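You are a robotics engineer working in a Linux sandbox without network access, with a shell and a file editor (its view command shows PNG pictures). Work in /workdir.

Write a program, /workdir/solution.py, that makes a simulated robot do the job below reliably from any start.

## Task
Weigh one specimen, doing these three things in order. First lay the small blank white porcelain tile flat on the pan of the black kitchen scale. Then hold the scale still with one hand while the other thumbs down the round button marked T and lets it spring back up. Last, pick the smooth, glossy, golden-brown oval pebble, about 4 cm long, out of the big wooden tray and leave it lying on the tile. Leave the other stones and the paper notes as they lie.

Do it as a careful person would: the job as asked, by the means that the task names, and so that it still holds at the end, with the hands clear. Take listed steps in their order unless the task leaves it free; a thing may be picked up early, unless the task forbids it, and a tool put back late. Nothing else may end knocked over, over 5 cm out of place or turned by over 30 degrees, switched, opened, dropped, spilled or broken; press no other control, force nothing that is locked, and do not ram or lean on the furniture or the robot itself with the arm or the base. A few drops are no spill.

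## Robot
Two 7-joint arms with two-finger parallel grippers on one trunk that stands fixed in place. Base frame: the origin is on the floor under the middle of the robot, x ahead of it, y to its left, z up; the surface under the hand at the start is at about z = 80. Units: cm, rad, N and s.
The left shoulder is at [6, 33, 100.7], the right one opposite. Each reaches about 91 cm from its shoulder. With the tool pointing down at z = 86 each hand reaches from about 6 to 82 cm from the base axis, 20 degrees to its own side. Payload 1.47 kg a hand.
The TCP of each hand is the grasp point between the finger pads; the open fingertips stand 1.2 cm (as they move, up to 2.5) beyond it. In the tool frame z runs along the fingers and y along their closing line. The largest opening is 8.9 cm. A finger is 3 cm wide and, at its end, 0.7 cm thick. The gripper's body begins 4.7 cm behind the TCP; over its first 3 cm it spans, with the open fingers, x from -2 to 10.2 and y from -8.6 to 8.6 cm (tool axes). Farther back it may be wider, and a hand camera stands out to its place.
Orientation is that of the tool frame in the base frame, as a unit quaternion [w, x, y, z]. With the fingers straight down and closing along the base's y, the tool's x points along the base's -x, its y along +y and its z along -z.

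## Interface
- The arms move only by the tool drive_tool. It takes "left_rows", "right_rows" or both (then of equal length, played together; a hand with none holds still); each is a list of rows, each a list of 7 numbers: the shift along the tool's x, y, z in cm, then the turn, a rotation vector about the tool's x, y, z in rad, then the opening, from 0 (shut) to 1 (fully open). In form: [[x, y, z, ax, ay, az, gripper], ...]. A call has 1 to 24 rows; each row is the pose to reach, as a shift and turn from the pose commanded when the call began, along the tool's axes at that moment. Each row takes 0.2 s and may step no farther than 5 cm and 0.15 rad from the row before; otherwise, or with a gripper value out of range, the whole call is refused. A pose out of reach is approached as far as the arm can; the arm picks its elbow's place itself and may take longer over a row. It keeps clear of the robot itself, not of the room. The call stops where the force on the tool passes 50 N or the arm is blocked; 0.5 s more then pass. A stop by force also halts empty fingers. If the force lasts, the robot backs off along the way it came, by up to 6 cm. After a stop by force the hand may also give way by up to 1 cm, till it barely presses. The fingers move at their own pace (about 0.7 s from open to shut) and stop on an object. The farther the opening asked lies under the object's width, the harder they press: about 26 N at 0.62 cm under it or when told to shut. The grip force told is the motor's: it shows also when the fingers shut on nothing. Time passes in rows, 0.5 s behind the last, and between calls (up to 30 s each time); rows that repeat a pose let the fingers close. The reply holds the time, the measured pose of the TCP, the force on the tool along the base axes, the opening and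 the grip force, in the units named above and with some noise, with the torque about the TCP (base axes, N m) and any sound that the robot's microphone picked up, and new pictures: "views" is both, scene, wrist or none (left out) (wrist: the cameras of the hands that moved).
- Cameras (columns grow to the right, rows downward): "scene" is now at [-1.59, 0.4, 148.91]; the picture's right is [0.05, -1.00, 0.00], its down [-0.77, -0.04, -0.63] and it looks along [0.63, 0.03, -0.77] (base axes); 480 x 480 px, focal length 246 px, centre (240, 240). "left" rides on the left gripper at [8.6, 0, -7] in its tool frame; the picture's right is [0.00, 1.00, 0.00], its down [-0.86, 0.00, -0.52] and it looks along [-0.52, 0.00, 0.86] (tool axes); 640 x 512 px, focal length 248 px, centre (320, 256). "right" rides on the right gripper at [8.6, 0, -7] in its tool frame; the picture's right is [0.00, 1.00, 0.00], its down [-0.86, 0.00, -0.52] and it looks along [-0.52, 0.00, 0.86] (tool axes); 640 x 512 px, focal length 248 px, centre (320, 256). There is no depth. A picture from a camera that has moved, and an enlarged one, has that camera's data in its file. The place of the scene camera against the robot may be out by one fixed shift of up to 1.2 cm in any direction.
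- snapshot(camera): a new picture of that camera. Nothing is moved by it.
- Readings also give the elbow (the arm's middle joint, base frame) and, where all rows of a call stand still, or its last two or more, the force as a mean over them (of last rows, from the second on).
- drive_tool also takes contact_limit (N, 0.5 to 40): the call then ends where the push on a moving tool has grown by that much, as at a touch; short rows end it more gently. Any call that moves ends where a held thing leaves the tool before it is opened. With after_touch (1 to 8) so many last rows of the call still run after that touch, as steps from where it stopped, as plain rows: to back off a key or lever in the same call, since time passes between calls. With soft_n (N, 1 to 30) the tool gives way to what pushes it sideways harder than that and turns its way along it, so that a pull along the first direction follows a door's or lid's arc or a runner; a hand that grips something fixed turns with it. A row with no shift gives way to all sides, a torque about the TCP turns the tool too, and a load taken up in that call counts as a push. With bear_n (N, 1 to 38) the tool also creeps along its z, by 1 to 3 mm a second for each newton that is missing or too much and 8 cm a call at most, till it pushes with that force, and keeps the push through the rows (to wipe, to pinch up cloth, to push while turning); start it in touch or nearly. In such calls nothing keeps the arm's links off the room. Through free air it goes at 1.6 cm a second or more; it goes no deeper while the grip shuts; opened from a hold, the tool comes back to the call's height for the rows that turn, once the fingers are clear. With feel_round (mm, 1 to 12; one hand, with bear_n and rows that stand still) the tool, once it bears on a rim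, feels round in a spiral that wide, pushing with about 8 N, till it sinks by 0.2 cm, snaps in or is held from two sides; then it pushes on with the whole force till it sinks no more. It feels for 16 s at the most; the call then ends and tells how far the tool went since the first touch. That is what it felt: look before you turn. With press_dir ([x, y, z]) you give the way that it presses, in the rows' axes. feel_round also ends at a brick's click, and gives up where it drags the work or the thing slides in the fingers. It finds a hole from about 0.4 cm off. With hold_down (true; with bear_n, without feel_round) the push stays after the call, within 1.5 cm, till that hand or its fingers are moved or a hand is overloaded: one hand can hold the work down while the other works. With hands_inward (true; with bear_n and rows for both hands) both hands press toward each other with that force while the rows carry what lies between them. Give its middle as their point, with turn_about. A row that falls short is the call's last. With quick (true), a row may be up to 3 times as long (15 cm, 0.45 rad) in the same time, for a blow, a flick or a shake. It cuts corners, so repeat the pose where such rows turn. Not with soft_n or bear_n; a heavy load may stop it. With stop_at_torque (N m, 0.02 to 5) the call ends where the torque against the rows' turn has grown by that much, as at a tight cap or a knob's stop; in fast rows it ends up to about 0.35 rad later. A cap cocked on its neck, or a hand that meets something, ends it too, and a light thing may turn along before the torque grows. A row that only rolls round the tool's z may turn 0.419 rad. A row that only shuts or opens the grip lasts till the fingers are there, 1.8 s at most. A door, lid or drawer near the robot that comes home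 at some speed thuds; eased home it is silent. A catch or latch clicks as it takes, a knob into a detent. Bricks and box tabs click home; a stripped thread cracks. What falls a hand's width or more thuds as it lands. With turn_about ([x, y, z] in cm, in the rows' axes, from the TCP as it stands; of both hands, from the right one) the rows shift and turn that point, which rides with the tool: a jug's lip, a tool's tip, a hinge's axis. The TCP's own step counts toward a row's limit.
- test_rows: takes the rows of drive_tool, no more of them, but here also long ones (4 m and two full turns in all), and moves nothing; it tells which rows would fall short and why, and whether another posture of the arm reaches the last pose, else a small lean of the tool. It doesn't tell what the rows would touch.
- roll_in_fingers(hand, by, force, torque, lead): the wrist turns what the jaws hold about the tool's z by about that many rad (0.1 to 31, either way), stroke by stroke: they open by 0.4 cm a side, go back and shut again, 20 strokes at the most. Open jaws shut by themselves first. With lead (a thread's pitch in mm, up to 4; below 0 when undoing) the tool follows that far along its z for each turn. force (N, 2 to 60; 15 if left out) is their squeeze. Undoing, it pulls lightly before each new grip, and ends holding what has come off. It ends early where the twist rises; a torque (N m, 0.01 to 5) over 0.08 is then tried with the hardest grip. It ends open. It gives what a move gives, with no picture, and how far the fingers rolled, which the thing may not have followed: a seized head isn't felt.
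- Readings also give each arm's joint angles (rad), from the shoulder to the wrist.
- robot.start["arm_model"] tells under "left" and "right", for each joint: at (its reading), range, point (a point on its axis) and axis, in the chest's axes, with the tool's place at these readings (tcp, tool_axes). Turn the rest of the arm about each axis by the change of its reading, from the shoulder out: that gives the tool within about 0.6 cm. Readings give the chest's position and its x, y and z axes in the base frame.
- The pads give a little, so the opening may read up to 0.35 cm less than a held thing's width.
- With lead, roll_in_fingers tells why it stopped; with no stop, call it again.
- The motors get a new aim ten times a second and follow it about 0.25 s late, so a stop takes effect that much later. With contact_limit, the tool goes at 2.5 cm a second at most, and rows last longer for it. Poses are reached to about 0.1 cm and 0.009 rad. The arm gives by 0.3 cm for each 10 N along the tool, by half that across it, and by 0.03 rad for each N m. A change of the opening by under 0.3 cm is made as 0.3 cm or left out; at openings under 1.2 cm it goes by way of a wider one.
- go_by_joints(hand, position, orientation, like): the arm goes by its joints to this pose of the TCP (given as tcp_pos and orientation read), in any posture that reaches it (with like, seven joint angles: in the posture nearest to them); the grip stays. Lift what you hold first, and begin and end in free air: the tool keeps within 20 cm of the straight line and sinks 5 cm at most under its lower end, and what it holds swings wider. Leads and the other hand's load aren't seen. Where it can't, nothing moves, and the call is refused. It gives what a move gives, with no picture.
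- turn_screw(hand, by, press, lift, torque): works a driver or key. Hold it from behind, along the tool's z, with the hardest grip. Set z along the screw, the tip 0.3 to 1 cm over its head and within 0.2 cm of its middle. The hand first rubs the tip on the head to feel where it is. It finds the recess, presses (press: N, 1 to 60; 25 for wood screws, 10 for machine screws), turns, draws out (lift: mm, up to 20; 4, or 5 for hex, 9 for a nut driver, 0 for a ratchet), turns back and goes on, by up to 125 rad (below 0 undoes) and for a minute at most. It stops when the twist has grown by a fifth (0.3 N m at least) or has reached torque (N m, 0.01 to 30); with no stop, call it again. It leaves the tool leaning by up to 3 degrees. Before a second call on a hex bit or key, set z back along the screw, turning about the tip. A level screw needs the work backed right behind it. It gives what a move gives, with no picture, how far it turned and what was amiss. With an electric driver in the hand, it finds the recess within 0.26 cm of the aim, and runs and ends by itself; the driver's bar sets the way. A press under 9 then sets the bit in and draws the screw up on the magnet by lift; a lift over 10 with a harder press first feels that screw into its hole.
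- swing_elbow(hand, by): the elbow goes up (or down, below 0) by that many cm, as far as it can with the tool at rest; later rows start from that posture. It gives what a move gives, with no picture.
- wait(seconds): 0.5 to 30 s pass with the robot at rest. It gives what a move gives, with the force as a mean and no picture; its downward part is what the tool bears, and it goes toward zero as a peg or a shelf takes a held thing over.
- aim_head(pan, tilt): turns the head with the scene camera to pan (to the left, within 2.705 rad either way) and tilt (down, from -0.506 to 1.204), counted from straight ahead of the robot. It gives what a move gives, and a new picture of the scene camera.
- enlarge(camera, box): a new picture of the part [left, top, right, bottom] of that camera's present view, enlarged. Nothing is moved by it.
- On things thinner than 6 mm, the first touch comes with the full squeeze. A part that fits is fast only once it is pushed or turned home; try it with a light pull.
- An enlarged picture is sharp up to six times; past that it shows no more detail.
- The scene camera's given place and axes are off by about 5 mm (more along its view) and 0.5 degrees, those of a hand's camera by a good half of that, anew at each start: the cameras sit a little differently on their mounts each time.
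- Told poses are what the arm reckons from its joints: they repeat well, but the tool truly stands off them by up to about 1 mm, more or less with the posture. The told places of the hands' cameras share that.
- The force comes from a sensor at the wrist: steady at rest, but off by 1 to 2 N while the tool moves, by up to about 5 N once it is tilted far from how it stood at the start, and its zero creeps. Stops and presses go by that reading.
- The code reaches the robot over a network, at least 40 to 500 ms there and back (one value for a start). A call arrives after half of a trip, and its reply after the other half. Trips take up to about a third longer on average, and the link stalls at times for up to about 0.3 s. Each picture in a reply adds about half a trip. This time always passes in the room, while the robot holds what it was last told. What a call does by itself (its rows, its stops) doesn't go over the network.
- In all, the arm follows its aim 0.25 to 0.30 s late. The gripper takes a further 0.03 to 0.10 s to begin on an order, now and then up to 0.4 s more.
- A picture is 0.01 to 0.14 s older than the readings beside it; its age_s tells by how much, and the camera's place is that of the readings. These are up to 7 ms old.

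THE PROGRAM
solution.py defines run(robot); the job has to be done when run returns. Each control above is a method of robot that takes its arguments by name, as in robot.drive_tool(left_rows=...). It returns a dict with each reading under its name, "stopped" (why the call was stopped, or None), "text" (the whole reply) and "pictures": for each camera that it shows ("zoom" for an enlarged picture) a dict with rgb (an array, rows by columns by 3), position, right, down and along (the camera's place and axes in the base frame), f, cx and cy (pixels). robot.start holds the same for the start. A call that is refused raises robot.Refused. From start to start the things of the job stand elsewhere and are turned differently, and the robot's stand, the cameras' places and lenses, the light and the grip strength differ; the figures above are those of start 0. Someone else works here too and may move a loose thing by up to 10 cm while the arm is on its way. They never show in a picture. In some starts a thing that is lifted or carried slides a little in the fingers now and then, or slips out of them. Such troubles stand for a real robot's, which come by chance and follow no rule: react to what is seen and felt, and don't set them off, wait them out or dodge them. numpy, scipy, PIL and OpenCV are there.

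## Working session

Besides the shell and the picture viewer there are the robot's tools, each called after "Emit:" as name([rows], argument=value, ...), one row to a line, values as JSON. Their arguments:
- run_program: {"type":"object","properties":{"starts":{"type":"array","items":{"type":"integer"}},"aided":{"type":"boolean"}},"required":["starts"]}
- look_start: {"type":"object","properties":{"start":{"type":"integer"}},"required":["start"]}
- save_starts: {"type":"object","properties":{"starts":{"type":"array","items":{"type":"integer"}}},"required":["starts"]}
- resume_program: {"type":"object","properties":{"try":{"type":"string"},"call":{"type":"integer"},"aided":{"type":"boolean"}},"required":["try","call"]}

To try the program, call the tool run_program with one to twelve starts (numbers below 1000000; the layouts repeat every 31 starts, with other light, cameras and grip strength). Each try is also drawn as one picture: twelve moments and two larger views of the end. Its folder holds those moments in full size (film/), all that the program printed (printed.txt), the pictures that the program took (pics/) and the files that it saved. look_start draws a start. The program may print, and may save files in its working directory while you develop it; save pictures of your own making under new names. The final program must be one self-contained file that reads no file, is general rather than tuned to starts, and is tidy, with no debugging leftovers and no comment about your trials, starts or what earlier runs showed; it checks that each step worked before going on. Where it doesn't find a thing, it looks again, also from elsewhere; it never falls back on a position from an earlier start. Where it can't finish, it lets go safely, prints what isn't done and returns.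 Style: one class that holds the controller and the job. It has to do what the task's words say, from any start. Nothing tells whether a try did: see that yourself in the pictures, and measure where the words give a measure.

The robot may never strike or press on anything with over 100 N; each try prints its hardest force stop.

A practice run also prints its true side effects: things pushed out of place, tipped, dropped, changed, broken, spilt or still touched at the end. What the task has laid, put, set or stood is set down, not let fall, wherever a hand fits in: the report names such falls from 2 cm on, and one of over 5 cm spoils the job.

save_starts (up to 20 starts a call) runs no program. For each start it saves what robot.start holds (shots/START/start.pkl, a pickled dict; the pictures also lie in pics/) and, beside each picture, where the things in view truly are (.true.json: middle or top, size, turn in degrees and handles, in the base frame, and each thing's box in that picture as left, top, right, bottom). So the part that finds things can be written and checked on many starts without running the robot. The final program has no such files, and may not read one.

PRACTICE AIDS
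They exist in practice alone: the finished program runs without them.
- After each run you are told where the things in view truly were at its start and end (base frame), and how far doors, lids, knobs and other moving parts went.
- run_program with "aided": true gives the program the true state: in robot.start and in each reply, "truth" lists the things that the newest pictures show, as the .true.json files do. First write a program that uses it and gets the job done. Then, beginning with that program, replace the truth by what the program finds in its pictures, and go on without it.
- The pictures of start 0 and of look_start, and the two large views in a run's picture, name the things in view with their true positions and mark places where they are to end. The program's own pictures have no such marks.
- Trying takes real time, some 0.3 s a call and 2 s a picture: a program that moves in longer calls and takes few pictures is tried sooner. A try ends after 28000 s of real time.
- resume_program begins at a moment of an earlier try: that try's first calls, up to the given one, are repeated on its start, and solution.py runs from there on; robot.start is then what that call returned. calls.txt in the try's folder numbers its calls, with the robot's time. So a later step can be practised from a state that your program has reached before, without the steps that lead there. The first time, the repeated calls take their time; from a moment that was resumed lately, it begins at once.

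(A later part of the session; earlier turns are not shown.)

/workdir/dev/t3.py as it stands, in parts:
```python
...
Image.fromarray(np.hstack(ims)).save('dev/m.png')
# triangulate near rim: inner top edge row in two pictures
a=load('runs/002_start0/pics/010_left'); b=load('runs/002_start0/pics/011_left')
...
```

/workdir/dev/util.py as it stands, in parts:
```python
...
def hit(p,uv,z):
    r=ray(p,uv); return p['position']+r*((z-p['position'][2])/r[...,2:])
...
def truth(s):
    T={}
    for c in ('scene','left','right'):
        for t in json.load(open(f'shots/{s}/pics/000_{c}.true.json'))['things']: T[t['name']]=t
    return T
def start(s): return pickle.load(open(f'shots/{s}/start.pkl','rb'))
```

View /workdir/dev/m.png

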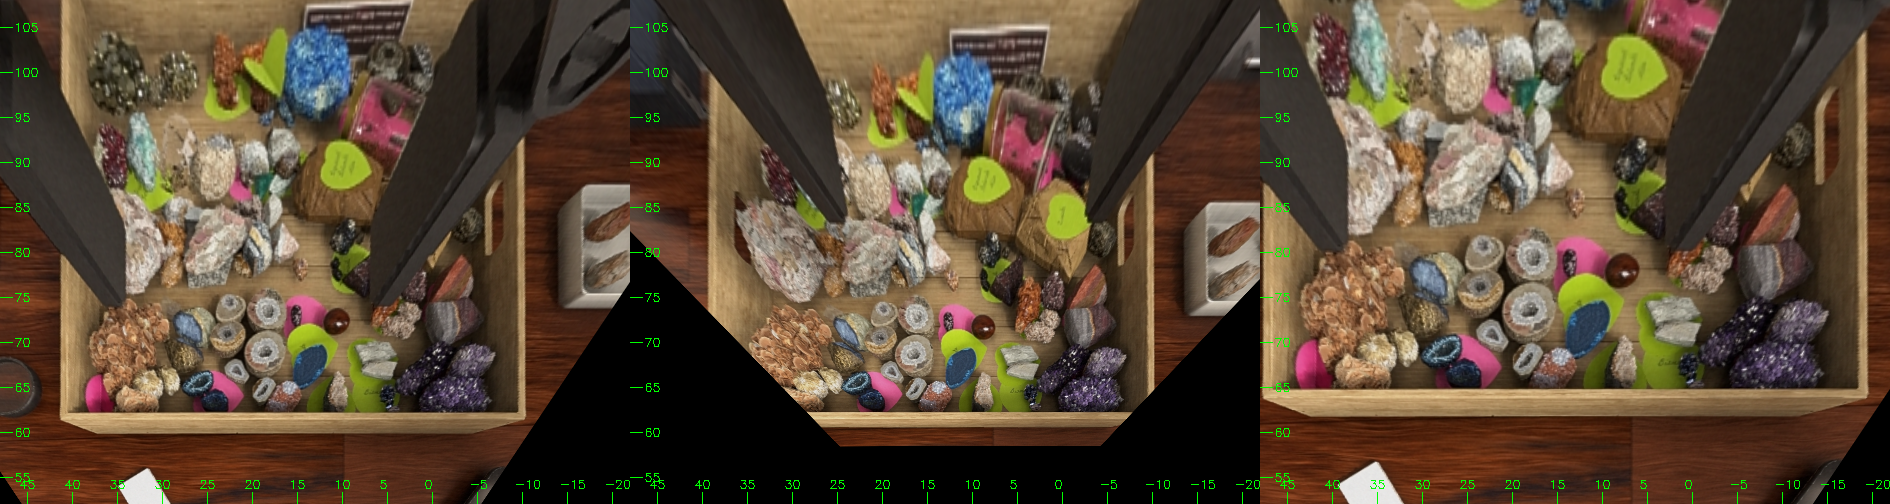

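```bash
cd /workdir; df -h . | tail -1; cat > dev/p_head.py <<'E'
"""Weigh a pebble: tile on the scale's pan, tare with two hands, pebble on the tile.

Lengths are in cm and angles in rad. A tool pose is [x, y, z, heading, pitch, roll]:
heading is the direction of the hand's camera side, and a positive pitch raises that side.
A thing's place is [x, y, z, yaw], with z at its middle (for the scale and the tray: its top).
"""
import cv2
import numpy as np
from scipy.optimize import minimize
from scipy.spatial.transform import Rotation

PI = np.pi


class Weigher:
    HANDS = ("left", "right")

    # The robot.
    MAX_OPENING = 8.9
    FINGER_HALF_WIDTH = 1.5
    FINGER_THICKNESS = 0.7
    TIP_REACH = ((0.0, 2.7, 3.6, 5.0, 6.2, 7.1, 8.9), (2.45, 2.54, 2.46, 2.28, 2.08, 1.86, 1.23))
    PARK = {"left": (38.0, 45.0, 103.0), "right": (38.0, -45.0, 103.0)}

    # The things. Points on the scale are given in its own axes, the display at -y.
    TABLE = 80.0
    WORK_AREA = ((15.0, 110.0), (-65.0, 65.0))
    SCALE_SIZE = (17.0, 22.0)
    SCALE_TOP = TABLE + 1.8
    PAN, PAN_SIZE = (0.0, 1.8), (14.6, 14.0)
    DISPLAY, DISPLAY_SIZE = (0.0, -8.6), (6.1, 2.55)
    BUTTON, BUTTON_TOP = (5.6, -8.6), SCALE_TOP + 0.3
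    HOLD_SPOT = (-6.0, -9.0)
    TILE_SIZE = (6.5, 5.0, 0.6)
    PEBBLE_RADII = (1.9, 1.5, 1.15)
    TRAY_SIZE = (45.0, 55.0)
    TRAY_FLOOR, TRAY_RIM = TABLE + 0.8, TABLE + 6.3

    def __init__(self, robot):
        self.robot = robot
        self.now = robot.start
        self.arms = {hand: {key: np.array(value, float) for key, value in model.items()}
                     for hand, model in robot.start["arm_model"].items()}
        self.opening = {hand: self.MAX_OPENING for hand in self.HANDS}
        self.mount_error = {hand: np.zeros(3) for hand in self.HANDS}
        self.scale = self.tray = self.tile = self.pebble = None

    # ------------------------------------------------------------------ geometry

    @staticmethod
    def wrap(angle):
        return (angle + PI) % (2 * PI) - PI

    @staticmethod
    def axes_of(poses):
        """Tool axes (as columns) of one pose or of many."""
        poses = np.asarray(poses, float)
        angles = poses[..., 3:6] * [1, -1, 1] + [0, 0, PI]
        return Rotation.from_euler("ZYX", angles).as_matrix()

    @staticmethod
    def to_room(place, points):
        """Points in a thing's own x and y, in the base frame at that thing's height."""
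        points = np.asarray(points, float)
        c, s = np.cos(place[3]), np.sin(place[3])
        x, y = points[..., 0], points[..., 1]
        return np.stack([place[0] + c * x - s * y, place[1] + s * x + c * y, place[2] + 0 * x], -1)

    @staticmethod
    def to_own(place, points):
        points = np.asarray(points, float)
        c, s = np.cos(place[3]), np.sin(place[3])
        x, y = points[..., 0] - place[0], points[..., 1] - place[1]
        return np.stack([c * x + s * y, c * y - s * x], -1)

    def outside(self, place, size, points):
        """How far points lie outside a rectangle (below 0: inside)."""
        return (np.abs(self.to_own(place, points)) - np.array(size[:2]) / 2).max(-1)

    def tip_reach(self, opening):
        return float(np.interp(opening, *self.TIP_REACH))

    def backed_off(self, poses, distance):
        """The poses drawn back along the fingers."""
        poses = np.array(poses, float)
        poses[..., :3] -= distance * self.axes_of(poses)[..., 2]
        return poses

    @staticmethod
    def at_height(poses, z):
        poses = np.array(poses, float)
        poses[..., 2] = z
        return poses

    # ------------------------------------------------------------------ arm model

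    def bearing(self, hand, poses):
        shoulder = self.arms[hand]["point"][0]
        return np.arctan2(poses[..., 1] - shoulder[1], poses[..., 0] - shoulder[0])

    def twist(self, hand, poses):
        """The hand's heading against its arm; the last joint ends near half a turn of it."""
        return self.wrap(poses[..., 3] - self.bearing(hand, poses))

    def links(self, hand, joints):
        """For rows of joint angles: the joints' points and axes, the TCP and the tool's axes."""
        arm, count = self.arms[hand], len(joints)
        turn = np.tile(np.eye(3), (count, 1, 1))
        shift = np.tile(np.array(self.now["chest position"], float), (count, 1))
        points, axes = [], []
        for point, axis, angle in zip(arm["point"], arm["axis"], (joints - arm["at"]).T):
            points.append(turn @ point + shift)
            axes.append(turn @ axis)
            turn = turn @ Rotation.from_rotvec(np.outer(angle, axis)).as_matrix()
            shift = points[-1] - turn @ point
        return np.stack(points, 1), np.stack(axes, 1), turn @ arm["tcp"] + shift, turn @ arm["tool_axes"].T

    def solve(self, hand, poses):
        """Elbow-up joint angles for the poses, and which of them are reached with room to spare."""
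        arm, poses = self.arms[hand], np.atleast_2d(poses)
        wanted = self.axes_of(poses)
        joints = np.tile([0.0, 0.3, 0.0, 1.8, 0.0, 1.0, 0.0], (len(poses), 1))
        joints[:, 0] = self.bearing(hand, poses) * np.sign(arm["axis"][0, 2])
        joints[:, 6] = self.twist(hand, poses) * np.sign(arm["axis"][6, 2])
        low, high = arm["range"][:, 0] + 0.35, arm["range"][:, 1] - 0.35
        low[3] = 0.85
        freedom = np.array([1, 1, 0.3, 1, 1, 1, 1])
        for _ in range(16):
            points, axes, tcp, tool = self.links(hand, joints)
            error = np.hstack([(poses[:, :3] - tcp) / 30,
                               Rotation.from_matrix(wanted @ tool.transpose(0, 2, 1)).as_rotvec()])
            slopes = np.concatenate([np.cross(axes, tcp[:, None] - points) / 30, axes], 2) * freedom[:, None]
            gram = slopes.transpose(0, 2, 1) @ slopes + 1e-3 * np.eye(6)
            change = (slopes @ np.linalg.solve(gram, error[..., None]))[..., 0] * freedom
            joints = np.clip(joints + np.clip(change, -0.4, 0.4), low, high)
        return joints, np.abs(error).max(1) < 0.004

    def arm_balls(self, hand, joints):
        """Balls that cover the arm and the hand: centres for each row of joint angles, and radii."""
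        points, _, tcp, tool = self.links(hand, joints)
        centres, radii = [], []
        for a, b, count, radius in ((1, 3, 5, 7.0), (3, 5, 7, 6.5), (5, 6, 3, 5.5)):
            for share in np.linspace(0, 1, count):
                centres.append(points[:, a] + share * (points[:, b] - points[:, a]))
                radii.append(radius)
        for x, y, z, radius in ((0, 0, -24, 5.5), (0, 0, -19, 5.0), (0, 0, -13, 4.5), (0, 3, -7.5, 3.7),
                                (0, -3, -7.5, 3.7), (0, 0, -2, 3.0), (0, 0, 1, 1.8), (8.6, 0, -7, 2.7),
                                (5.5, 0, -11, 2.0)):
            centres.append(tcp + tool @ np.array([x, y, z], float))
            radii.append(radius)
        return np.stack(centres, 1), np.array(radii)

    def headroom(self, poses):
        """Height of the hand's body and camera over the scale's level or over the tray's rim."""
        corners = [(x, y, -4.7) for x, width in ((-2.2, 7.0), (2.2, 7.0), (10.2, 1.7)) for y in (-width, 0, width)]
        points = poses[:, None, :3] + np.array(corners) @ self.axes_of(poses).transpose(0, 2, 1)
        ground = np.where(self.outside(self.tray, self.TRAY_SIZE, points) < 2.5, self.TRAY_RIM, self.SCALE_TOP + 1)
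        return (points[..., 2] - ground).min(1)
E
cat > dev/t4.py <<'E'
import sys,time; sys.path.insert(0,'dev')
from util import *
exec(open('dev/p_head.py').read())
np.set_printoptions(precision=2,suppress=True,linewidth=150)
class R: start=start(0)
w=Weigher(R)
for h,q,p in (('left',[0.723, 0.559, 0.218, 1.653, -0.143, 0.949, -1.241],[42.93, -13.67, 84.35]),('left',[3.061, -1.246, -1.599, 0.775, -1.398, 1.688, -2.435],[72.78, 8.9, 95.19]),('right',[0.92, 0.37, -0.614, 2.023, 0.288, 0.834, -2.998],[54.42, -15.64, 84.25])):
    pts,ax,t,Rr=w.links(h,np.array([q])); print(t,p,np.linalg.norm(pts[0,5]-pts[0,1]))
for q4 in (0.2,0.4,0.6,0.85,1.0,1.2):
    pts,ax,t,Rr=w.links('left',np.array([[0,0,0,q4,0,1,0]])); print(q4,np.linalg.norm(pts[0,5]-pts[0,1]))
t0=time.time()
for pitch in (0,.15,.3,.45,.6,.75):
  for z in (83.5,90,97):
    d=np.arange(15,95,.5); P=np.array([[6+x,33,z,0,pitch,0] for x in d]); q,ok=w.solve('left',P); print(pitch,z,d[ok].min(),d[ok].max(),ok.sum()*.5,q[ok][-1])
print(time.time()-t0)
E
python3 dev/t4.py
```

```text
/dev/vda        252G  1.5G   80G   2% /
[[ 42.84 -13.67  84.26]] [42.93, -13.67, 84.35] 52.64608769637257
[[72.76  8.95 95.16]] [72.78, 8.9, 95.19] 63.746941224769586
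[[ 54.43 -15.61  84.21]] [54.42, -15.64, 84.25] 44.828379733963324
0.2 64.55515036350002
0.4 64.87668554204177
0.6 64.55437879162567
0.85 63.2517242456883
1.0 61.99792979435501
1.2 59.789912146605985
0 83.5 30.5 70.0 40.0 [ 0.    1.    0.    0.9  -0.    1.24  0.  ]
0 90 27.0 69.0 42.5 [ 0.    0.91  0.    0.89 -0.    1.35  0.  ]
0 97 19.0 67.0 48.5 [ 0.    0.79  0.    0.88 -0.    1.47  0.  ]
0.15 83.5 34.5 74.0 40.0 [ 0.    1.04  0.    0.87 -0.    1.08  0.  ]
0.15 90 31.5 73.0 42.0 [ 0.    0.94  0.    0.87 -0.    1.18  0.  ]
0.15 97 25.0 71.0 46.5 [ 0.    0.81  0.    0.89 -0.    1.29  0.  ]
0.3 83.5 38.0 77.5 40.0 [ 0.    1.07  0.    0.87 -0.    0.9   0.  ]
0.3 90 36.0 76.5 41.0 [ 0.    0.95  0.    0.9  -0.    0.99  0.  ]
0.3 97 30.5 75.0 45.0 [ 0.    0.85  0.    0.89 -0.    1.11  0.  ]
0.45 83.5 41.5 80.5 39.5 [ 0.    1.1  -0.    0.89 -0.    0.7   0.  ]
0.45 90 40.0 80.0 40.5 [ 0.    1.    0.    0.89 -0.    0.81  0.  ]
0.45 97 36.0 78.5 43.0 [ 0.    0.87  0.    0.91 -0.    0.91  0.  ]
0.6 83.5 44.0 83.0 39.5 [ 0.    1.14 -0.    0.91 -0.    0.5   0.  ]
0.6 90 43.5 83.0 40.0 [ 0.    1.05 -0.    0.88 -0.    0.61  0.  ]
0.6 97 40.5 82.0 42.0 [ 0.    0.94 -0.    0.88 -0.    0.73  0.  ]
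0.75 83.5 46.0 85.0 39.5 [ 0.    1.18 -0.    0.91 -0.    0.3   0.  ]
0.75 90 46.0 85.5 40.0 [ 0.    1.11 -0.    0.86 -0.    0.42  0.  ]
0.75 97 44.5 84.5 40.5 [ 0.    0.97 -0.    0.91 -0.    0.51  0.  ]
0.31845784187316895
```

```bash
cd /workdir; python3 - <<'E'
s=open('dev/p_head.py').read()
s=s.replace("        low[3] = 0.85\n","        low[3], high[3] = 0.85, 2.9\n")
open('dev/p_head.py','w').write(s)
E
cat > dev/p_move.py <<'E'

    # ------------------------------------------------------------------ moving

    def pose(self, hand):
        w, x, y, z = self.now[f"{hand}_orientation"]
        heading, pitch, roll = Rotation.from_quat([x, y, z, w]).as_euler("ZYX")
        return np.array([*self.now[f"{hand}_tcp_pos"], heading, -pitch, self.wrap(roll - PI)])

    def joints(self, hand):
        return np.array(self.now[f"{hand}_joint angles"], float)

    def width(self, hand):
        return self.now[f"{hand}_gripper_width"]

    def is_at(self, hand, goal, tolerance=0.7):
        offset = self.pose(hand) - goal
        return np.linalg.norm(offset[:3]) < tolerance and np.abs(self.wrap(offset[3:])).max() < 0.1 * tolerance

    def drive(self, hand, poses, **options):
        """One call of drive_tool through the poses."""
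        start = self.pose(hand)
        axes = self.axes_of(start)
        shifts = (poses[:, :3] - start[:3]) @ axes
        turns = Rotation.from_matrix(axes.T @ self.axes_of(poses)).as_rotvec()
        grip = np.full((len(poses), 1), min(1.0, self.opening[hand] / self.MAX_OPENING))
        self.now = self.robot.drive_tool(**{f"{hand}_rows": np.hstack([shifts, turns, grip]).tolist()}, **options)

    def move(self, hand, *goals, step=4.0, **options):
        """Go through the goals in straight lines, turning the way that the wrist allows."""
        corners = np.array([self.pose(hand), *goals])
        twists = self.twist(hand, corners)
        last_joint = self.joints(hand)[6] * np.sign(self.arms[hand]["axis"][6, 2])
        twists[0] = last_joint + self.wrap(twists[0] - last_joint)
        corners[:, 3] = twists + self.bearing(hand, corners)
        legs = np.diff(corners, axis=0)
        effort = np.maximum(np.linalg.norm(legs[:, :3], axis=1) / step, np.linalg.norm(legs[:, 3:], axis=1) / 0.12)
        effort = np.concatenate([[0], np.cumsum(effort + 1e-6)])
        count = int(np.ceil(effort[-1])) + 1
        paces = np.ones(count)
        paces[[0, -1]] = 0.5
        marks = np.cumsum(paces) / paces.sum() * effort[-1]
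        rows = np.stack([np.interp(marks, effort, column) for column in corners.T], 1)
        rows = np.vstack([rows, rows[-1]])
        for part in np.array_split(rows, int(np.ceil(len(rows) / 22))):
            self.drive(hand, part, **options)
            if self.now["stopped"] or not self.is_at(hand, part[-1]):
                return False
        return True

    def touch(self, hand, goal, force, step=0.2):
        """Go slowly toward the goal; tell whether something was met on the way."""
        self.move(hand, goal, step=step, contact_limit=force)
        return bool(self.now["stopped"])

    def set_opening(self, hand, opening):
        self.opening[hand] = opening
        if abs(self.width(hand) - opening) > 0.3:
            self.drive(hand, np.tile(self.pose(hand), (4, 1)))

    def travel(self, hand, goal):
        """Bring an empty hand to a pose, by way of free air unless it is close by."""
        start = self.pose(hand)
        if self.is_at(hand, goal, 0.25):
            return True
        across = np.linalg.norm((goal - start)[:2])
        if across < 5 and np.abs(self.wrap((goal - start)[3:])).max() < 0.35:
            return self.move(hand, goal, step=3.0)
        level = self.TRAY_RIM + 8
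        above = self.at_height(goal, max(goal[2], level))
        if self.move(hand, self.at_height(start, max(start[2], level)), above, goal):
            return True
        return self.move_by_joints(hand, above) and self.move(hand, goal)

    def move_by_joints(self, hand, goal):
        """Go to a pose in free air and take up the elbow-up posture there."""
        start = self.pose(hand)
        if start[2] < self.TRAY_RIM + 8:
            self.move(hand, self.at_height(start, self.TRAY_RIM + 8))
        x, y, z, w = Rotation.from_matrix(self.axes_of(goal)).as_quat()
        try:
            self.now = self.robot.go_by_joints(hand=hand, position=goal[:3].tolist(), orientation=[w, x, y, z],
                                               like=self.solve(hand, goal)[0][0].tolist())
        except self.robot.Refused:
            return False
        return self.is_at(hand, goal)

    def park_pose(self, hand):
        pose = np.array([*self.PARK[hand], 0, 0, 0])
        pose[3] = self.bearing(hand, pose)
        return pose

    def park(self, *hands):
        for hand in hands:
            pose = self.park_pose(hand)
            if not self.is_at(hand, pose):
                self.travel(hand, pose)
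                if abs(self.joints(hand)[2]) > 0.7:
                    self.move_by_joints(hand, pose)

    def other(self, hand):
        return self.HANDS[hand == "left"]

    def strain(self, hand, poses):
        """A cost of reaching each pose from where the hand is; infinite where it can't."""
        joints, reached = self.solve(hand, poses)
        twists = self.twist(hand, poses)
        cost = (2 * np.clip(1.15 - joints[:, 3], 0, None) + 2 * np.clip(joints[:, 3] - 2.6, 0, None)
                + 2 * np.clip(0.35 - joints[:, 5], 0, None) + 0.04 * twists ** 2
                + 0.15 * np.abs(twists - self.twist(hand, self.pose(hand)))
                + 0.01 * np.linalg.norm(poses[:, :3] - self.pose(hand)[:3], axis=1))
        return np.where(reached, cost, np.inf)

    def look_at(self, point, distance):
        """Point a hand's fingers at the point from that far, and take its picture."""
        poses = np.array([[*point[:3], heading, pitch, 0] for heading in np.arange(24) * PI / 12
                          for pitch in (-0.2, 0, 0.2, 0.4, 0.6, 0.8, 1.0)])
        poses = self.backed_off(poses, distance)
        costs = np.array([self.strain(hand, poses) + 2 * np.abs(poses[:, 4] - 0.2)
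                          + np.where(self.headroom(poses) > 6, 0, np.inf) for hand in self.HANDS])
        which, best = np.unravel_index(np.argmin(costs), costs.shape)
        if np.isinf(costs[which, best]):
            return []
        hand = self.HANDS[which]
        self.park(self.other(hand))
        self.opening[hand] = self.MAX_OPENING
        self.travel(hand, poses[best])
        return [self.picture(hand)]
E
cat > dev/p_see.py <<'E'

    # ------------------------------------------------------------------ pictures

    @staticmethod
    def project(view, points):
        """Pixel coordinates and depth of points in the base frame."""
        rays = np.asarray(points, float) - view["position"]
        depth = rays @ view["along"]
        safe = np.maximum(depth, 1e-3)
        return np.stack([view["cx"] - 0.5 + view["f"] * (rays @ view["right"]) / safe,
                         view["cy"] - 0.5 + view["f"] * (rays @ view["down"]) / safe], -1), depth

    @staticmethod
    def ramp(values, zero, one):
        return np.clip((values - zero) / (one - zero), 0, 1).astype(np.float32)

    def picture(self, camera, box=None):
        """A new picture, with a mask of the pixels that the robot doesn't hide."""
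        reply = self.robot.enlarge(camera=camera, box=box) if box else self.robot.snapshot(camera=camera)
        view = dict(reply["pictures"]["zoom" if box else camera], camera=camera)
        hulls = []
        for hand in self.HANDS:
            if hand == camera:
                pose = self.pose(hand)
                view["position"] = view["position"] + self.axes_of(pose) @ self.mount_error[hand]
                hulls += [pose[:3] + part @ self.axes_of(pose).T for part in self.hand_parts(hand)]
            else:
                centres, radii = self.arm_balls(hand, self.joints(hand)[None])
                spokes = np.array([(x, y, z) for x in (-1, 0, 1) for y in (-1, 0, 1) for z in (-1, 0, 1) if x or y or z])
                spokes = spokes / np.linalg.norm(spokes, axis=1, keepdims=True)
                hulls += [centre + 1.15 * radius * spokes for centre, radius in zip(centres[0], radii)]
        view["clear"] = np.ones(view["rgb"].shape[:2], np.uint8)
        for hull in hulls:
            pixels, depth = self.project(view, hull)
            if depth.min() > 1:
                cv2.fillConvexPoly(view["clear"], cv2.convexHull(np.round(pixels).astype(np.int32)), 0)
        return view

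    def hand_parts(self, hand):
        """Corners, in tool axes, of the parts of a hand that its own camera sees."""
        half = self.width(hand) / 2
        tip = self.tip_reach(2 * half) + 0.1
        parts = [[(x, y, z) for x in (-2, 2.6) for y in (-8, 8) for z in (-4.3, -7)]]
        for side in (-1, 1):
            parts.append([(x, side * (half + y), tip) for x in (-1.65, 1.65) for y in (-0.15, 0.9)]
                         + [(x, side * (half + y), -4.7) for x in (-2.2, 2.2) for y in (-0.6, 4.5)])
        if self.opening[hand] == 0 and half > 0.5:
            reach = max(1.9, 1.4 * half)
            parts.append([(x, y, z) for x in (-reach, reach) for y in (-half, half) for z in (0.5, tip + 0.5)])
        return [np.array(part, float) for part in parts]

    def zoom(self, view, point, span):
        """An enlarged picture of the view, about that many cm wide, around a point."""
        (u, v), depth = self.project(view, point[:3])
        height, width = view["rgb"].shape[:2]
        share = np.clip(span * view["f"] / max(depth, 1) / height, 1 / 6, 1)
        left = np.clip(u - share * width / 2, 0, width * (1 - share))
        top = np.clip(v - share * height / 2, 0, height * (1 - share))
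        return self.picture(view["camera"], [int(left), int(top), int(left + share * width), int(top + share * height)])

    @staticmethod
    def grid(size, detail):
        """Points that fill a rectangle about its middle, that many to the cm."""
        xs, ys = (np.arange(-int(side * detail / 2), int(side * detail / 2) + 1) / detail for side in size)
        return np.stack(np.meshgrid(xs, ys), -1)

    def top_view(self, views, place, size, detail):
        """The pictures laid onto a level rectangle: log colours, and where any picture shows it."""
        points = self.to_room(place, self.grid(size, detail))
        total = np.zeros(points.shape, np.float32)
        weight = np.zeros(points.shape[:2], np.float32)
        for view in views:
            pixels, depth = self.project(view, points)
            u, v = np.moveaxis(np.clip(pixels, -10, 5000).astype(np.float32), -1, 0)
            shown = cv2.remap(view["clear"], u, v, cv2.INTER_NEAREST) * (depth > 1)
            if not shown.any():
                continue
            sharpness = view["f"] / np.median(depth[shown > 0])
            rgb = cv2.GaussianBlur(view["rgb"].astype(np.float32), (0, 0), max(0.3, 0.4 * sharpness / detail))
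            total += cv2.remap(rgb, u, v, cv2.INTER_LINEAR, borderMode=cv2.BORDER_REPLICATE) * (shown * sharpness ** 3)[..., None]
            weight += shown * sharpness ** 3
        return np.log(total / np.maximum(weight, 1e-6)[..., None] + 8), weight > 0

    def patch(self, points, middle, size, detail):
        """A soft-edged rectangle over points in a thing's own axes."""
        return self.ramp(self.outside([*middle, 0, 0], size, points) * detail, 0.5, -0.5)

    def match(self, views, window, span, detail, yaws, evidence, stencil, extent):
        """Best fit of a stencil to maps of evidence, with its middle within span of the window's."""
        window = np.array([*window[:3], 0.0])
        size = np.broadcast_to(span, 2) + extent
        colours, shown = self.top_view(views, window, size, detail)
        layers = [layer * shown for layer in evidence(colours, shown, window, size, detail)]
        offsets, kernel = self.grid(size, detail), self.grid((extent, extent), detail)
        allowed = (np.abs(offsets) <= np.broadcast_to(span, 2) / 2).all(-1).astype(np.uint8)
        best = -np.inf, None
        for yaw in yaws:
            weights = stencil(self.to_own([0, 0, 0, yaw], kernel), detail)
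            scores = sum(cv2.filter2D(layer, -1, weight, borderType=cv2.BORDER_CONSTANT)
                         for layer, weight in zip(layers, weights))
            _, score, _, (column, row) = cv2.minMaxLoc(scores, allowed)
            if score > best[0]:
                best = score, window + [*offsets[row, column], 0, yaw]
        return best

    def work_window(self, near, span):
        """Middle and span of the area to search: around a place, or else the whole table."""
        if near is not None:
            return np.array(near[:2], float), span
        return np.mean(self.WORK_AREA, 1), np.ptp(self.WORK_AREA, axis=1)

    # ------------------------------------------------------------------ the hands' cameras

    def calibrate(self, hand):
        """Find how the hand's camera really sits, from the outline of the open fingers."""
        view, pose = self.picture(hand), self.pose(hand)
        half, tip = self.width(hand) / 2, self.tip_reach(self.width(hand))
        outline = np.array([(1.5, 0.95, -1.6), (1.5, 0.72, 0), (1.5, 0.15, 0), (1.3, 0, -0.1), (-1.3, 0, -0.1), (-1.3, 0, -1.6)])
        points, normals, inner = [], [], []
        for side in (-1, 1):
            corners = pose[:3] + ((outline + [0, half, tip]) * [1, side, 1]) @ self.axes_of(pose).T
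            inner.append(corners[[0, 2, 4, 5]].mean(0))
            for a, b in zip(corners[:-1], corners[1:]):
                du, dv = np.diff(self.project(view, [a, b])[0], axis=0)[0]
                for share in np.linspace(0.15, 0.85, 8):
                    points.append(a + share * (b - a))
                    normals.append(side * np.array([dv, -du]) / np.hypot(du, dv))
        points, normals = np.array(points), np.array(normals)
        colours = np.log(cv2.GaussianBlur(view["rgb"].astype(np.float32), (0, 0), 0.8) + 8)
        finger = np.median([colours[int(v) - 2:int(v) + 3, int(u) - 2:int(u) + 3]
                            for u, v in self.project(view, inner)[0]], axis=(0, 1, 2))
        change = colours - finger
        tint = np.linalg.norm(change - change.mean(-1, keepdims=True), axis=-1)
        foreign = np.maximum(self.ramp(tint, 0.05, 0.3), self.ramp(change.mean(-1), 0.25, 0.9))

        def misfit(errors):
            pixels = self.project(view, points - np.atleast_2d(errors)[:, None] @ self.axes_of(pose).T)[0]
            inside, beyond = (cv2.remap(foreign, (pixels + 2.5 * way * normals).astype(np.float32), None, cv2.INTER_LINEAR)
                              for way in (1, -1))
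            return (inside - beyond).mean(1)

        trials = np.stack(np.meshgrid(*[np.arange(-0.9, 0.91, 0.075)] * 3), -1).reshape(-1, 3)
        misfits = misfit(trials)
        if misfits.min() < -0.4:
            self.mount_error[hand] = trials[misfits < misfits.min() + 0.04].mean(0)

    # ------------------------------------------------------------------ the tray

    def tray_evidence(self, colours, shown, window, size, detail):
        return [1 - 2 * self.ramp(colours[..., 0] - colours[..., 1], 0.3, 0.5)]

    def tray_stencil(self, points, detail):
        depth, width = self.TRAY_SIZE
        front = self.patch(points, (-depth / 4, 0), (depth / 2, width + 4), detail)
        around = self.patch(points, (-depth / 4 - 3, 0), (depth / 2 + 6, width + 16), detail) - front
        return [front / front.sum() - around / around.sum()]

    def find_tray(self, views):
        """The tray is the large box on the red-brown table; its front half is fitted."""
        middle, span = self.work_window(None, 0)
        score, place = self.match(views, [*middle, self.TABLE], span, 1, np.radians(np.arange(-45, 46, 3)),
                                  self.tray_evidence, self.tray_stencil, 92)
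        return self.at_height(place, self.TRAY_RIM) if score > 0.9 else None

    # ------------------------------------------------------------------ the scale

    def scale_evidence(self, colours, shown, window, size, detail):
        red, green, blue = np.moveaxis(colours, -1, 0)
        neutral = self.ramp(red - green, 0.4, 0.2) * self.ramp(blue - red, 0.7, 0.45)
        reach = 2 * int(2.5 * detail) + 1
        dark = cv2.morphologyEx(np.where(shown, green, 6).astype(np.float32), cv2.MORPH_OPEN, np.ones((reach, reach)))
        bright = self.ramp(green - dark, 0.35, 0.9) * self.ramp(red - green, 0.35, 0.2)
        body = 2 * neutral * self.ramp(dark, np.log(170), np.log(120)) - 1
        return [body, 2 * bright - 1]

    def scale_stencil(self, points, detail):
        body = self.patch(points, (0, 0), self.SCALE_SIZE, detail)
        rim = body - self.patch(points, (0, 0), np.subtract(self.SCALE_SIZE, 4), detail)
        around = self.patch(points, (0, 0), np.add(self.SCALE_SIZE, 4), detail) - body
        display = self.patch(points, self.DISPLAY, self.DISPLAY_SIZE, detail)
        frame = self.patch(points, self.DISPLAY, np.add(self.DISPLAY_SIZE, 1.8), detail) - display
        return [0.5 * body / body.sum() + 0.5 * rim / rim.sum() - around / around.sum(),
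                0.6 * (display / display.sum() - frame / frame.sum())]

    def find_scale(self, views, near=None, least=2.0):
        """The scale is a dark grey slab with a bright display at one end."""
        middle, span = self.work_window(near, 28)
        fit = self.scale_evidence, self.scale_stencil, 35
        _, place = self.match(views, [*middle, self.SCALE_TOP], span, 2, np.radians(np.arange(0, 360, 4)), *fit)
        score, place = self.match(views, place, 2, 8, place[3] + np.radians(np.arange(-4, 4.1, 0.67)), *fit)
        return place if score > least else None

    def reads_zero(self, views):
        """Whether the display shows two signs, the first a ring; None if it can't be seen."""
        place = [*self.to_room(self.scale, self.DISPLAY), self.scale[3]]
        colours, shown = self.top_view(views, place, np.subtract(self.DISPLAY_SIZE, 0.4), 30)
        if not shown.all():
            return None
        grey = np.exp(colours[..., 1])
        ink = (grey < np.mean(np.percentile(grey, [3, 70])) * 1.05).astype(np.uint8)
        _, labels, boxes, _ = cv2.connectedComponentsWithStats(ink)
        signs = sorted((x, w, h, y, area) for x, y, w, h, area in boxes[1:] if area > 60 and w < 90 and h > 5)
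        if len(signs) != 2:
            return False
        x, w, h, y, _ = signs[0]
        sign = ink[y:y + h, x:x + w]
        waist = sign[int(0.3 * h):int(0.7 * h)]
        return bool(w < 40 and not waist[:, w // 2].any() and waist[:, :w // 2].any(1).all() and waist[:, w // 2:].any(1).all())

    # ------------------------------------------------------------------ the tile

    def tile_evidence(self, colours, shown, window, size, detail):
        white = colours.min(-1)
        brightest = cv2.dilate(cv2.blur(white * shown, (detail, detail)), np.ones((7 * detail, 7 * detail)))
        level = np.maximum(brightest - 0.45, np.log(85))
        return [2 * self.ramp(white - level, -0.2, 0.2) - 1]

    def tile_stencil(self, points, detail):
        face = self.patch(points, (0, 0), np.add(self.TILE_SIZE[:2], 0.1), detail)
        around = self.patch(points, (0, 0), np.add(self.TILE_SIZE[:2], 2.1), detail) - face
        return [face / face.sum() - around / around.sum()]

    def find_tile(self, views, near=None, least=1.35):
        """The tile is a small white rectangle on the table or on the scale."""
        middle, span = self.work_window(near, 30)
        fit = self.tile_evidence, self.tile_stencil, 12
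        found = []
        for ground in (self.TABLE, self.SCALE_TOP):
            z = ground + self.TILE_SIZE[2] / 2
            _, place = self.match(views, [*middle, z], span, 3, np.radians(np.arange(0, 180, 7.5)), *fit)
            score, place = self.match(views, place, 1.2, 12, place[3] + np.radians(np.arange(-7, 7.1, 1)), *fit)
            if score > least:
                found.append((score + (self.ground_at(place) == ground), tuple(place)))
        return np.array(max(found)[1]) if found else None

    def ground_at(self, point):
        """Height of what a small thing lies on at that point."""
        if self.outside(self.scale, self.SCALE_SIZE, point) < 0:
            return self.SCALE_TOP
        return self.TRAY_FLOOR if self.outside(self.tray, self.TRAY_SIZE, point) < 0 else self.TABLE
E
cat > dev/t5.py <<'E'
import sys,time; sys.path.insert(0,'dev')
from util import *
exec(''.join(open(f'dev/p_{n}.py').read() for n in ('head','move','see')))
np.set_printoptions(precision=2,suppress=True,linewidth=170)
class R:
    def snapshot(s,camera): return s.start
class W(Weigher):
    def match(s,*a):
        r=super().match(*a); s.sc.append(round(float(r[0]),2)); return r
for s in range(16):
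    r=R(); r.start=start(s); w=W(r); T=truth(s); w.sc=[]
    t0=time.time()
    for h in w.HANDS: w.calibrate(h)
    v=w.picture('scene'); w.tray=w.find_tray([v]); w.scale=w.find_scale([v],least=0); tile=w.find_tile([v],least=0)
    f=lambda p,t,per: None if p is None else np.r_[p[:2]-t['centre'][:2],(np.degrees(p[3])-t['yaw']+per/2)%per-per/2]
    print(s,w.mount_error['left'],w.mount_error['right'],'tray',None if w.tray is None else w.tray-np.r_[T['tumbled carnelian']['centre'],0],'scale',f(w.scale,T['kitchen scale'],360),'tile',f(tile,T['porcelain streak plate'],180),w.sc,'%.1f'%(time.time()-t0))
d=start(0); p=d['pictures']['scene']; print(hit(p,[[166,134],[282,135],[282,217]],86.2))
E
python3 dev/t5.py
```

```text
0 [-0.3  -0.15  0.35] [ 0.11 -0.02  0.13] tray [7.2 7.9 4.3 0. ] scale [-0.58  0.7   0.69] tile [-0.1   0.93  1.  ] [1.36, 2.73, 2.83, 1.74, 1.81, 1.79, 1.85] 1.7
1 [-0.11 -0.15  0.79] [ 0.02 -0.08  0.47] tray [7.2 4.9 4.3 0. ] scale [ 0.55 -0.8   0.02] tile [ 0.35 -1.05  1.5 ] [1.14, 2.39, 2.57, 1.68, 1.74, 1.7, 1.77] 1.9
2 [-0.11 -0.17  0.06] [0.04 0.15 0.67] tray [5.2 5.9 4.3 0. ] scale [-1.2  -0.48 -0.66] tile [-0.98 -0.43 -1.  ] [1.28, 2.3, 2.34, 1.82, 1.88, 1.81, 1.89] 2.4
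3 [ 0.28  0.37 -0.32] [-0.2   0.12  0.7 ] tray [8.2 7.9 4.3 0. ] scale [1.2  0.12 0.35] tile [1.22 0.23 0.5 ] [1.37, 2.34, 2.42, 1.73, 1.85, 1.8, 1.91] 2.3
4 [0.11 0.26 0.11] [-0.04  0.15 -0.3 ] tray [8.2 7.9 4.3 0. ] scale [ 0.77 -0.2  -0.32] tile [ 0.72  0.13 -0.5 ] [1.37, 2.72, 2.81, 1.78, 1.9, 1.79, 1.9] 2.2
5 [ 0.09 -0.08 -0.36] [ 0.47 -0.15 -0.35] tray [8.2 7.9 4.3 0. ] scale [ 1.08 -0.12  0.35] tile [0.92 0.05 1.  ] [1.57, 1.93, 1.96, 1.76, 1.87, 1.82, 1.9] 2.3
6 [0.27 0.3  0.5 ] [0.04 0.37 0.39] tray [8.2 8.9 4.3 0. ] scale [ 0.05  0.9  -0.64] tile [0.65 1.42 0.  ] [1.67, 2.63, 2.71, 1.7, 1.73, 1.72, 1.84] 2.3
7 [ 0.04 -0.21 -0.23] [ 0.22 -0.38  0.04] tray [6.2 5.9 4.3 0. ] scale [-0.75 -1.28  0.36] tile [-0.52 -1.68 -0.5 ] [1.56, 2.72, 2.93, 1.79, 1.9, 1.76, 1.83] 2.2
8 [ 0.41 -0.   -0.26] [-0.35  0.07  0.47] tray [7.2 8.9 4.3 0. ] scale [0.27 0.27 0.03] tile [0.47 0.47 0.  ] [1.45, 2.69, 2.77, 1.76, 1.85, 1.83, 1.88] 2.2
9 [-0.2   0.18  0.11] [-0.08 -0.    0.19] tray [6.2 6.9 4.3 0. ] scale [-0.23  0.47  0.69] tile [-0.33  0.47  0.5 ] [1.51, 2.61, 2.73, 1.72, 1.81, 1.8, 1.87] 2.3
10 [-0.04  0.07  0.22] [ 0.16  0.12 -0.  ] tray [7.2 8.9 4.3 0. ] scale [-0.5   0.82 -0.31] tile [-0.1  1.3  0. ] [1.36, 2.73, 2.79, 1.76, 1.89, 1.8, 1.89] 2.2
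11 [-0.   -0.12 -0.18] [ 0.04 -0.28  0.21] tray [8.2 6.9 4.3 0. ] scale [ 0.23 -0.68  0.69] tile [ 0.08 -0.4   0.5 ] [1.45, 2.74, 2.57, 1.77, 1.88, 1.81, 1.92] 1.9
12 [-0.   -0.    0.67] [0.56 0.07 0.45] tray [-2.8   8.9   4.3  -0.58] scale [ 0.35 -1.38  0.02] tile [ 0.78 -1.53  0.  ] [1.1, 2.61, 2.73, 1.77, 1.87, 1.78, 1.89] 1.6
13 [ 0.41  0.22 -0.  ] [0.17 0.22 0.02] tray [7.2 8.9 4.3 0. ] scale [-0.5   0.62  0.02] tile [-0.68  0.78  1.  ] [1.43, 2.58, 2.68, 1.81, 1.92, 1.79, 1.89] 2.0
14 [-0.04  0.1  -0.24] [ 0.19 -0.19  0.24] tray [8.2 6.9 4.3 0. ] scale [ 0.6  -0.45  0.36] tile [ 0.73  0.13 -1.  ] [1.24, 2.7, 2.79, 1.77, 1.85, 1.81, 1.9] 2.2
15 [ 0.01 -0.15 -0.32] [ 0.24 -0.15  0.16] tray [6.2 6.9 4.3 0. ] scale [-0.62 -0.48  0.03] tile [-0.7  -0.82  0.5 ] [1.79, 2.32, 2.25, 1.78, 1.9, 1.74, 1.87] 2.2
[[117.35  43.62  86.2 ]
 [119.1  -15.2   86.2 ]
 [ 60.89 -11.66  86.2 ]]
```

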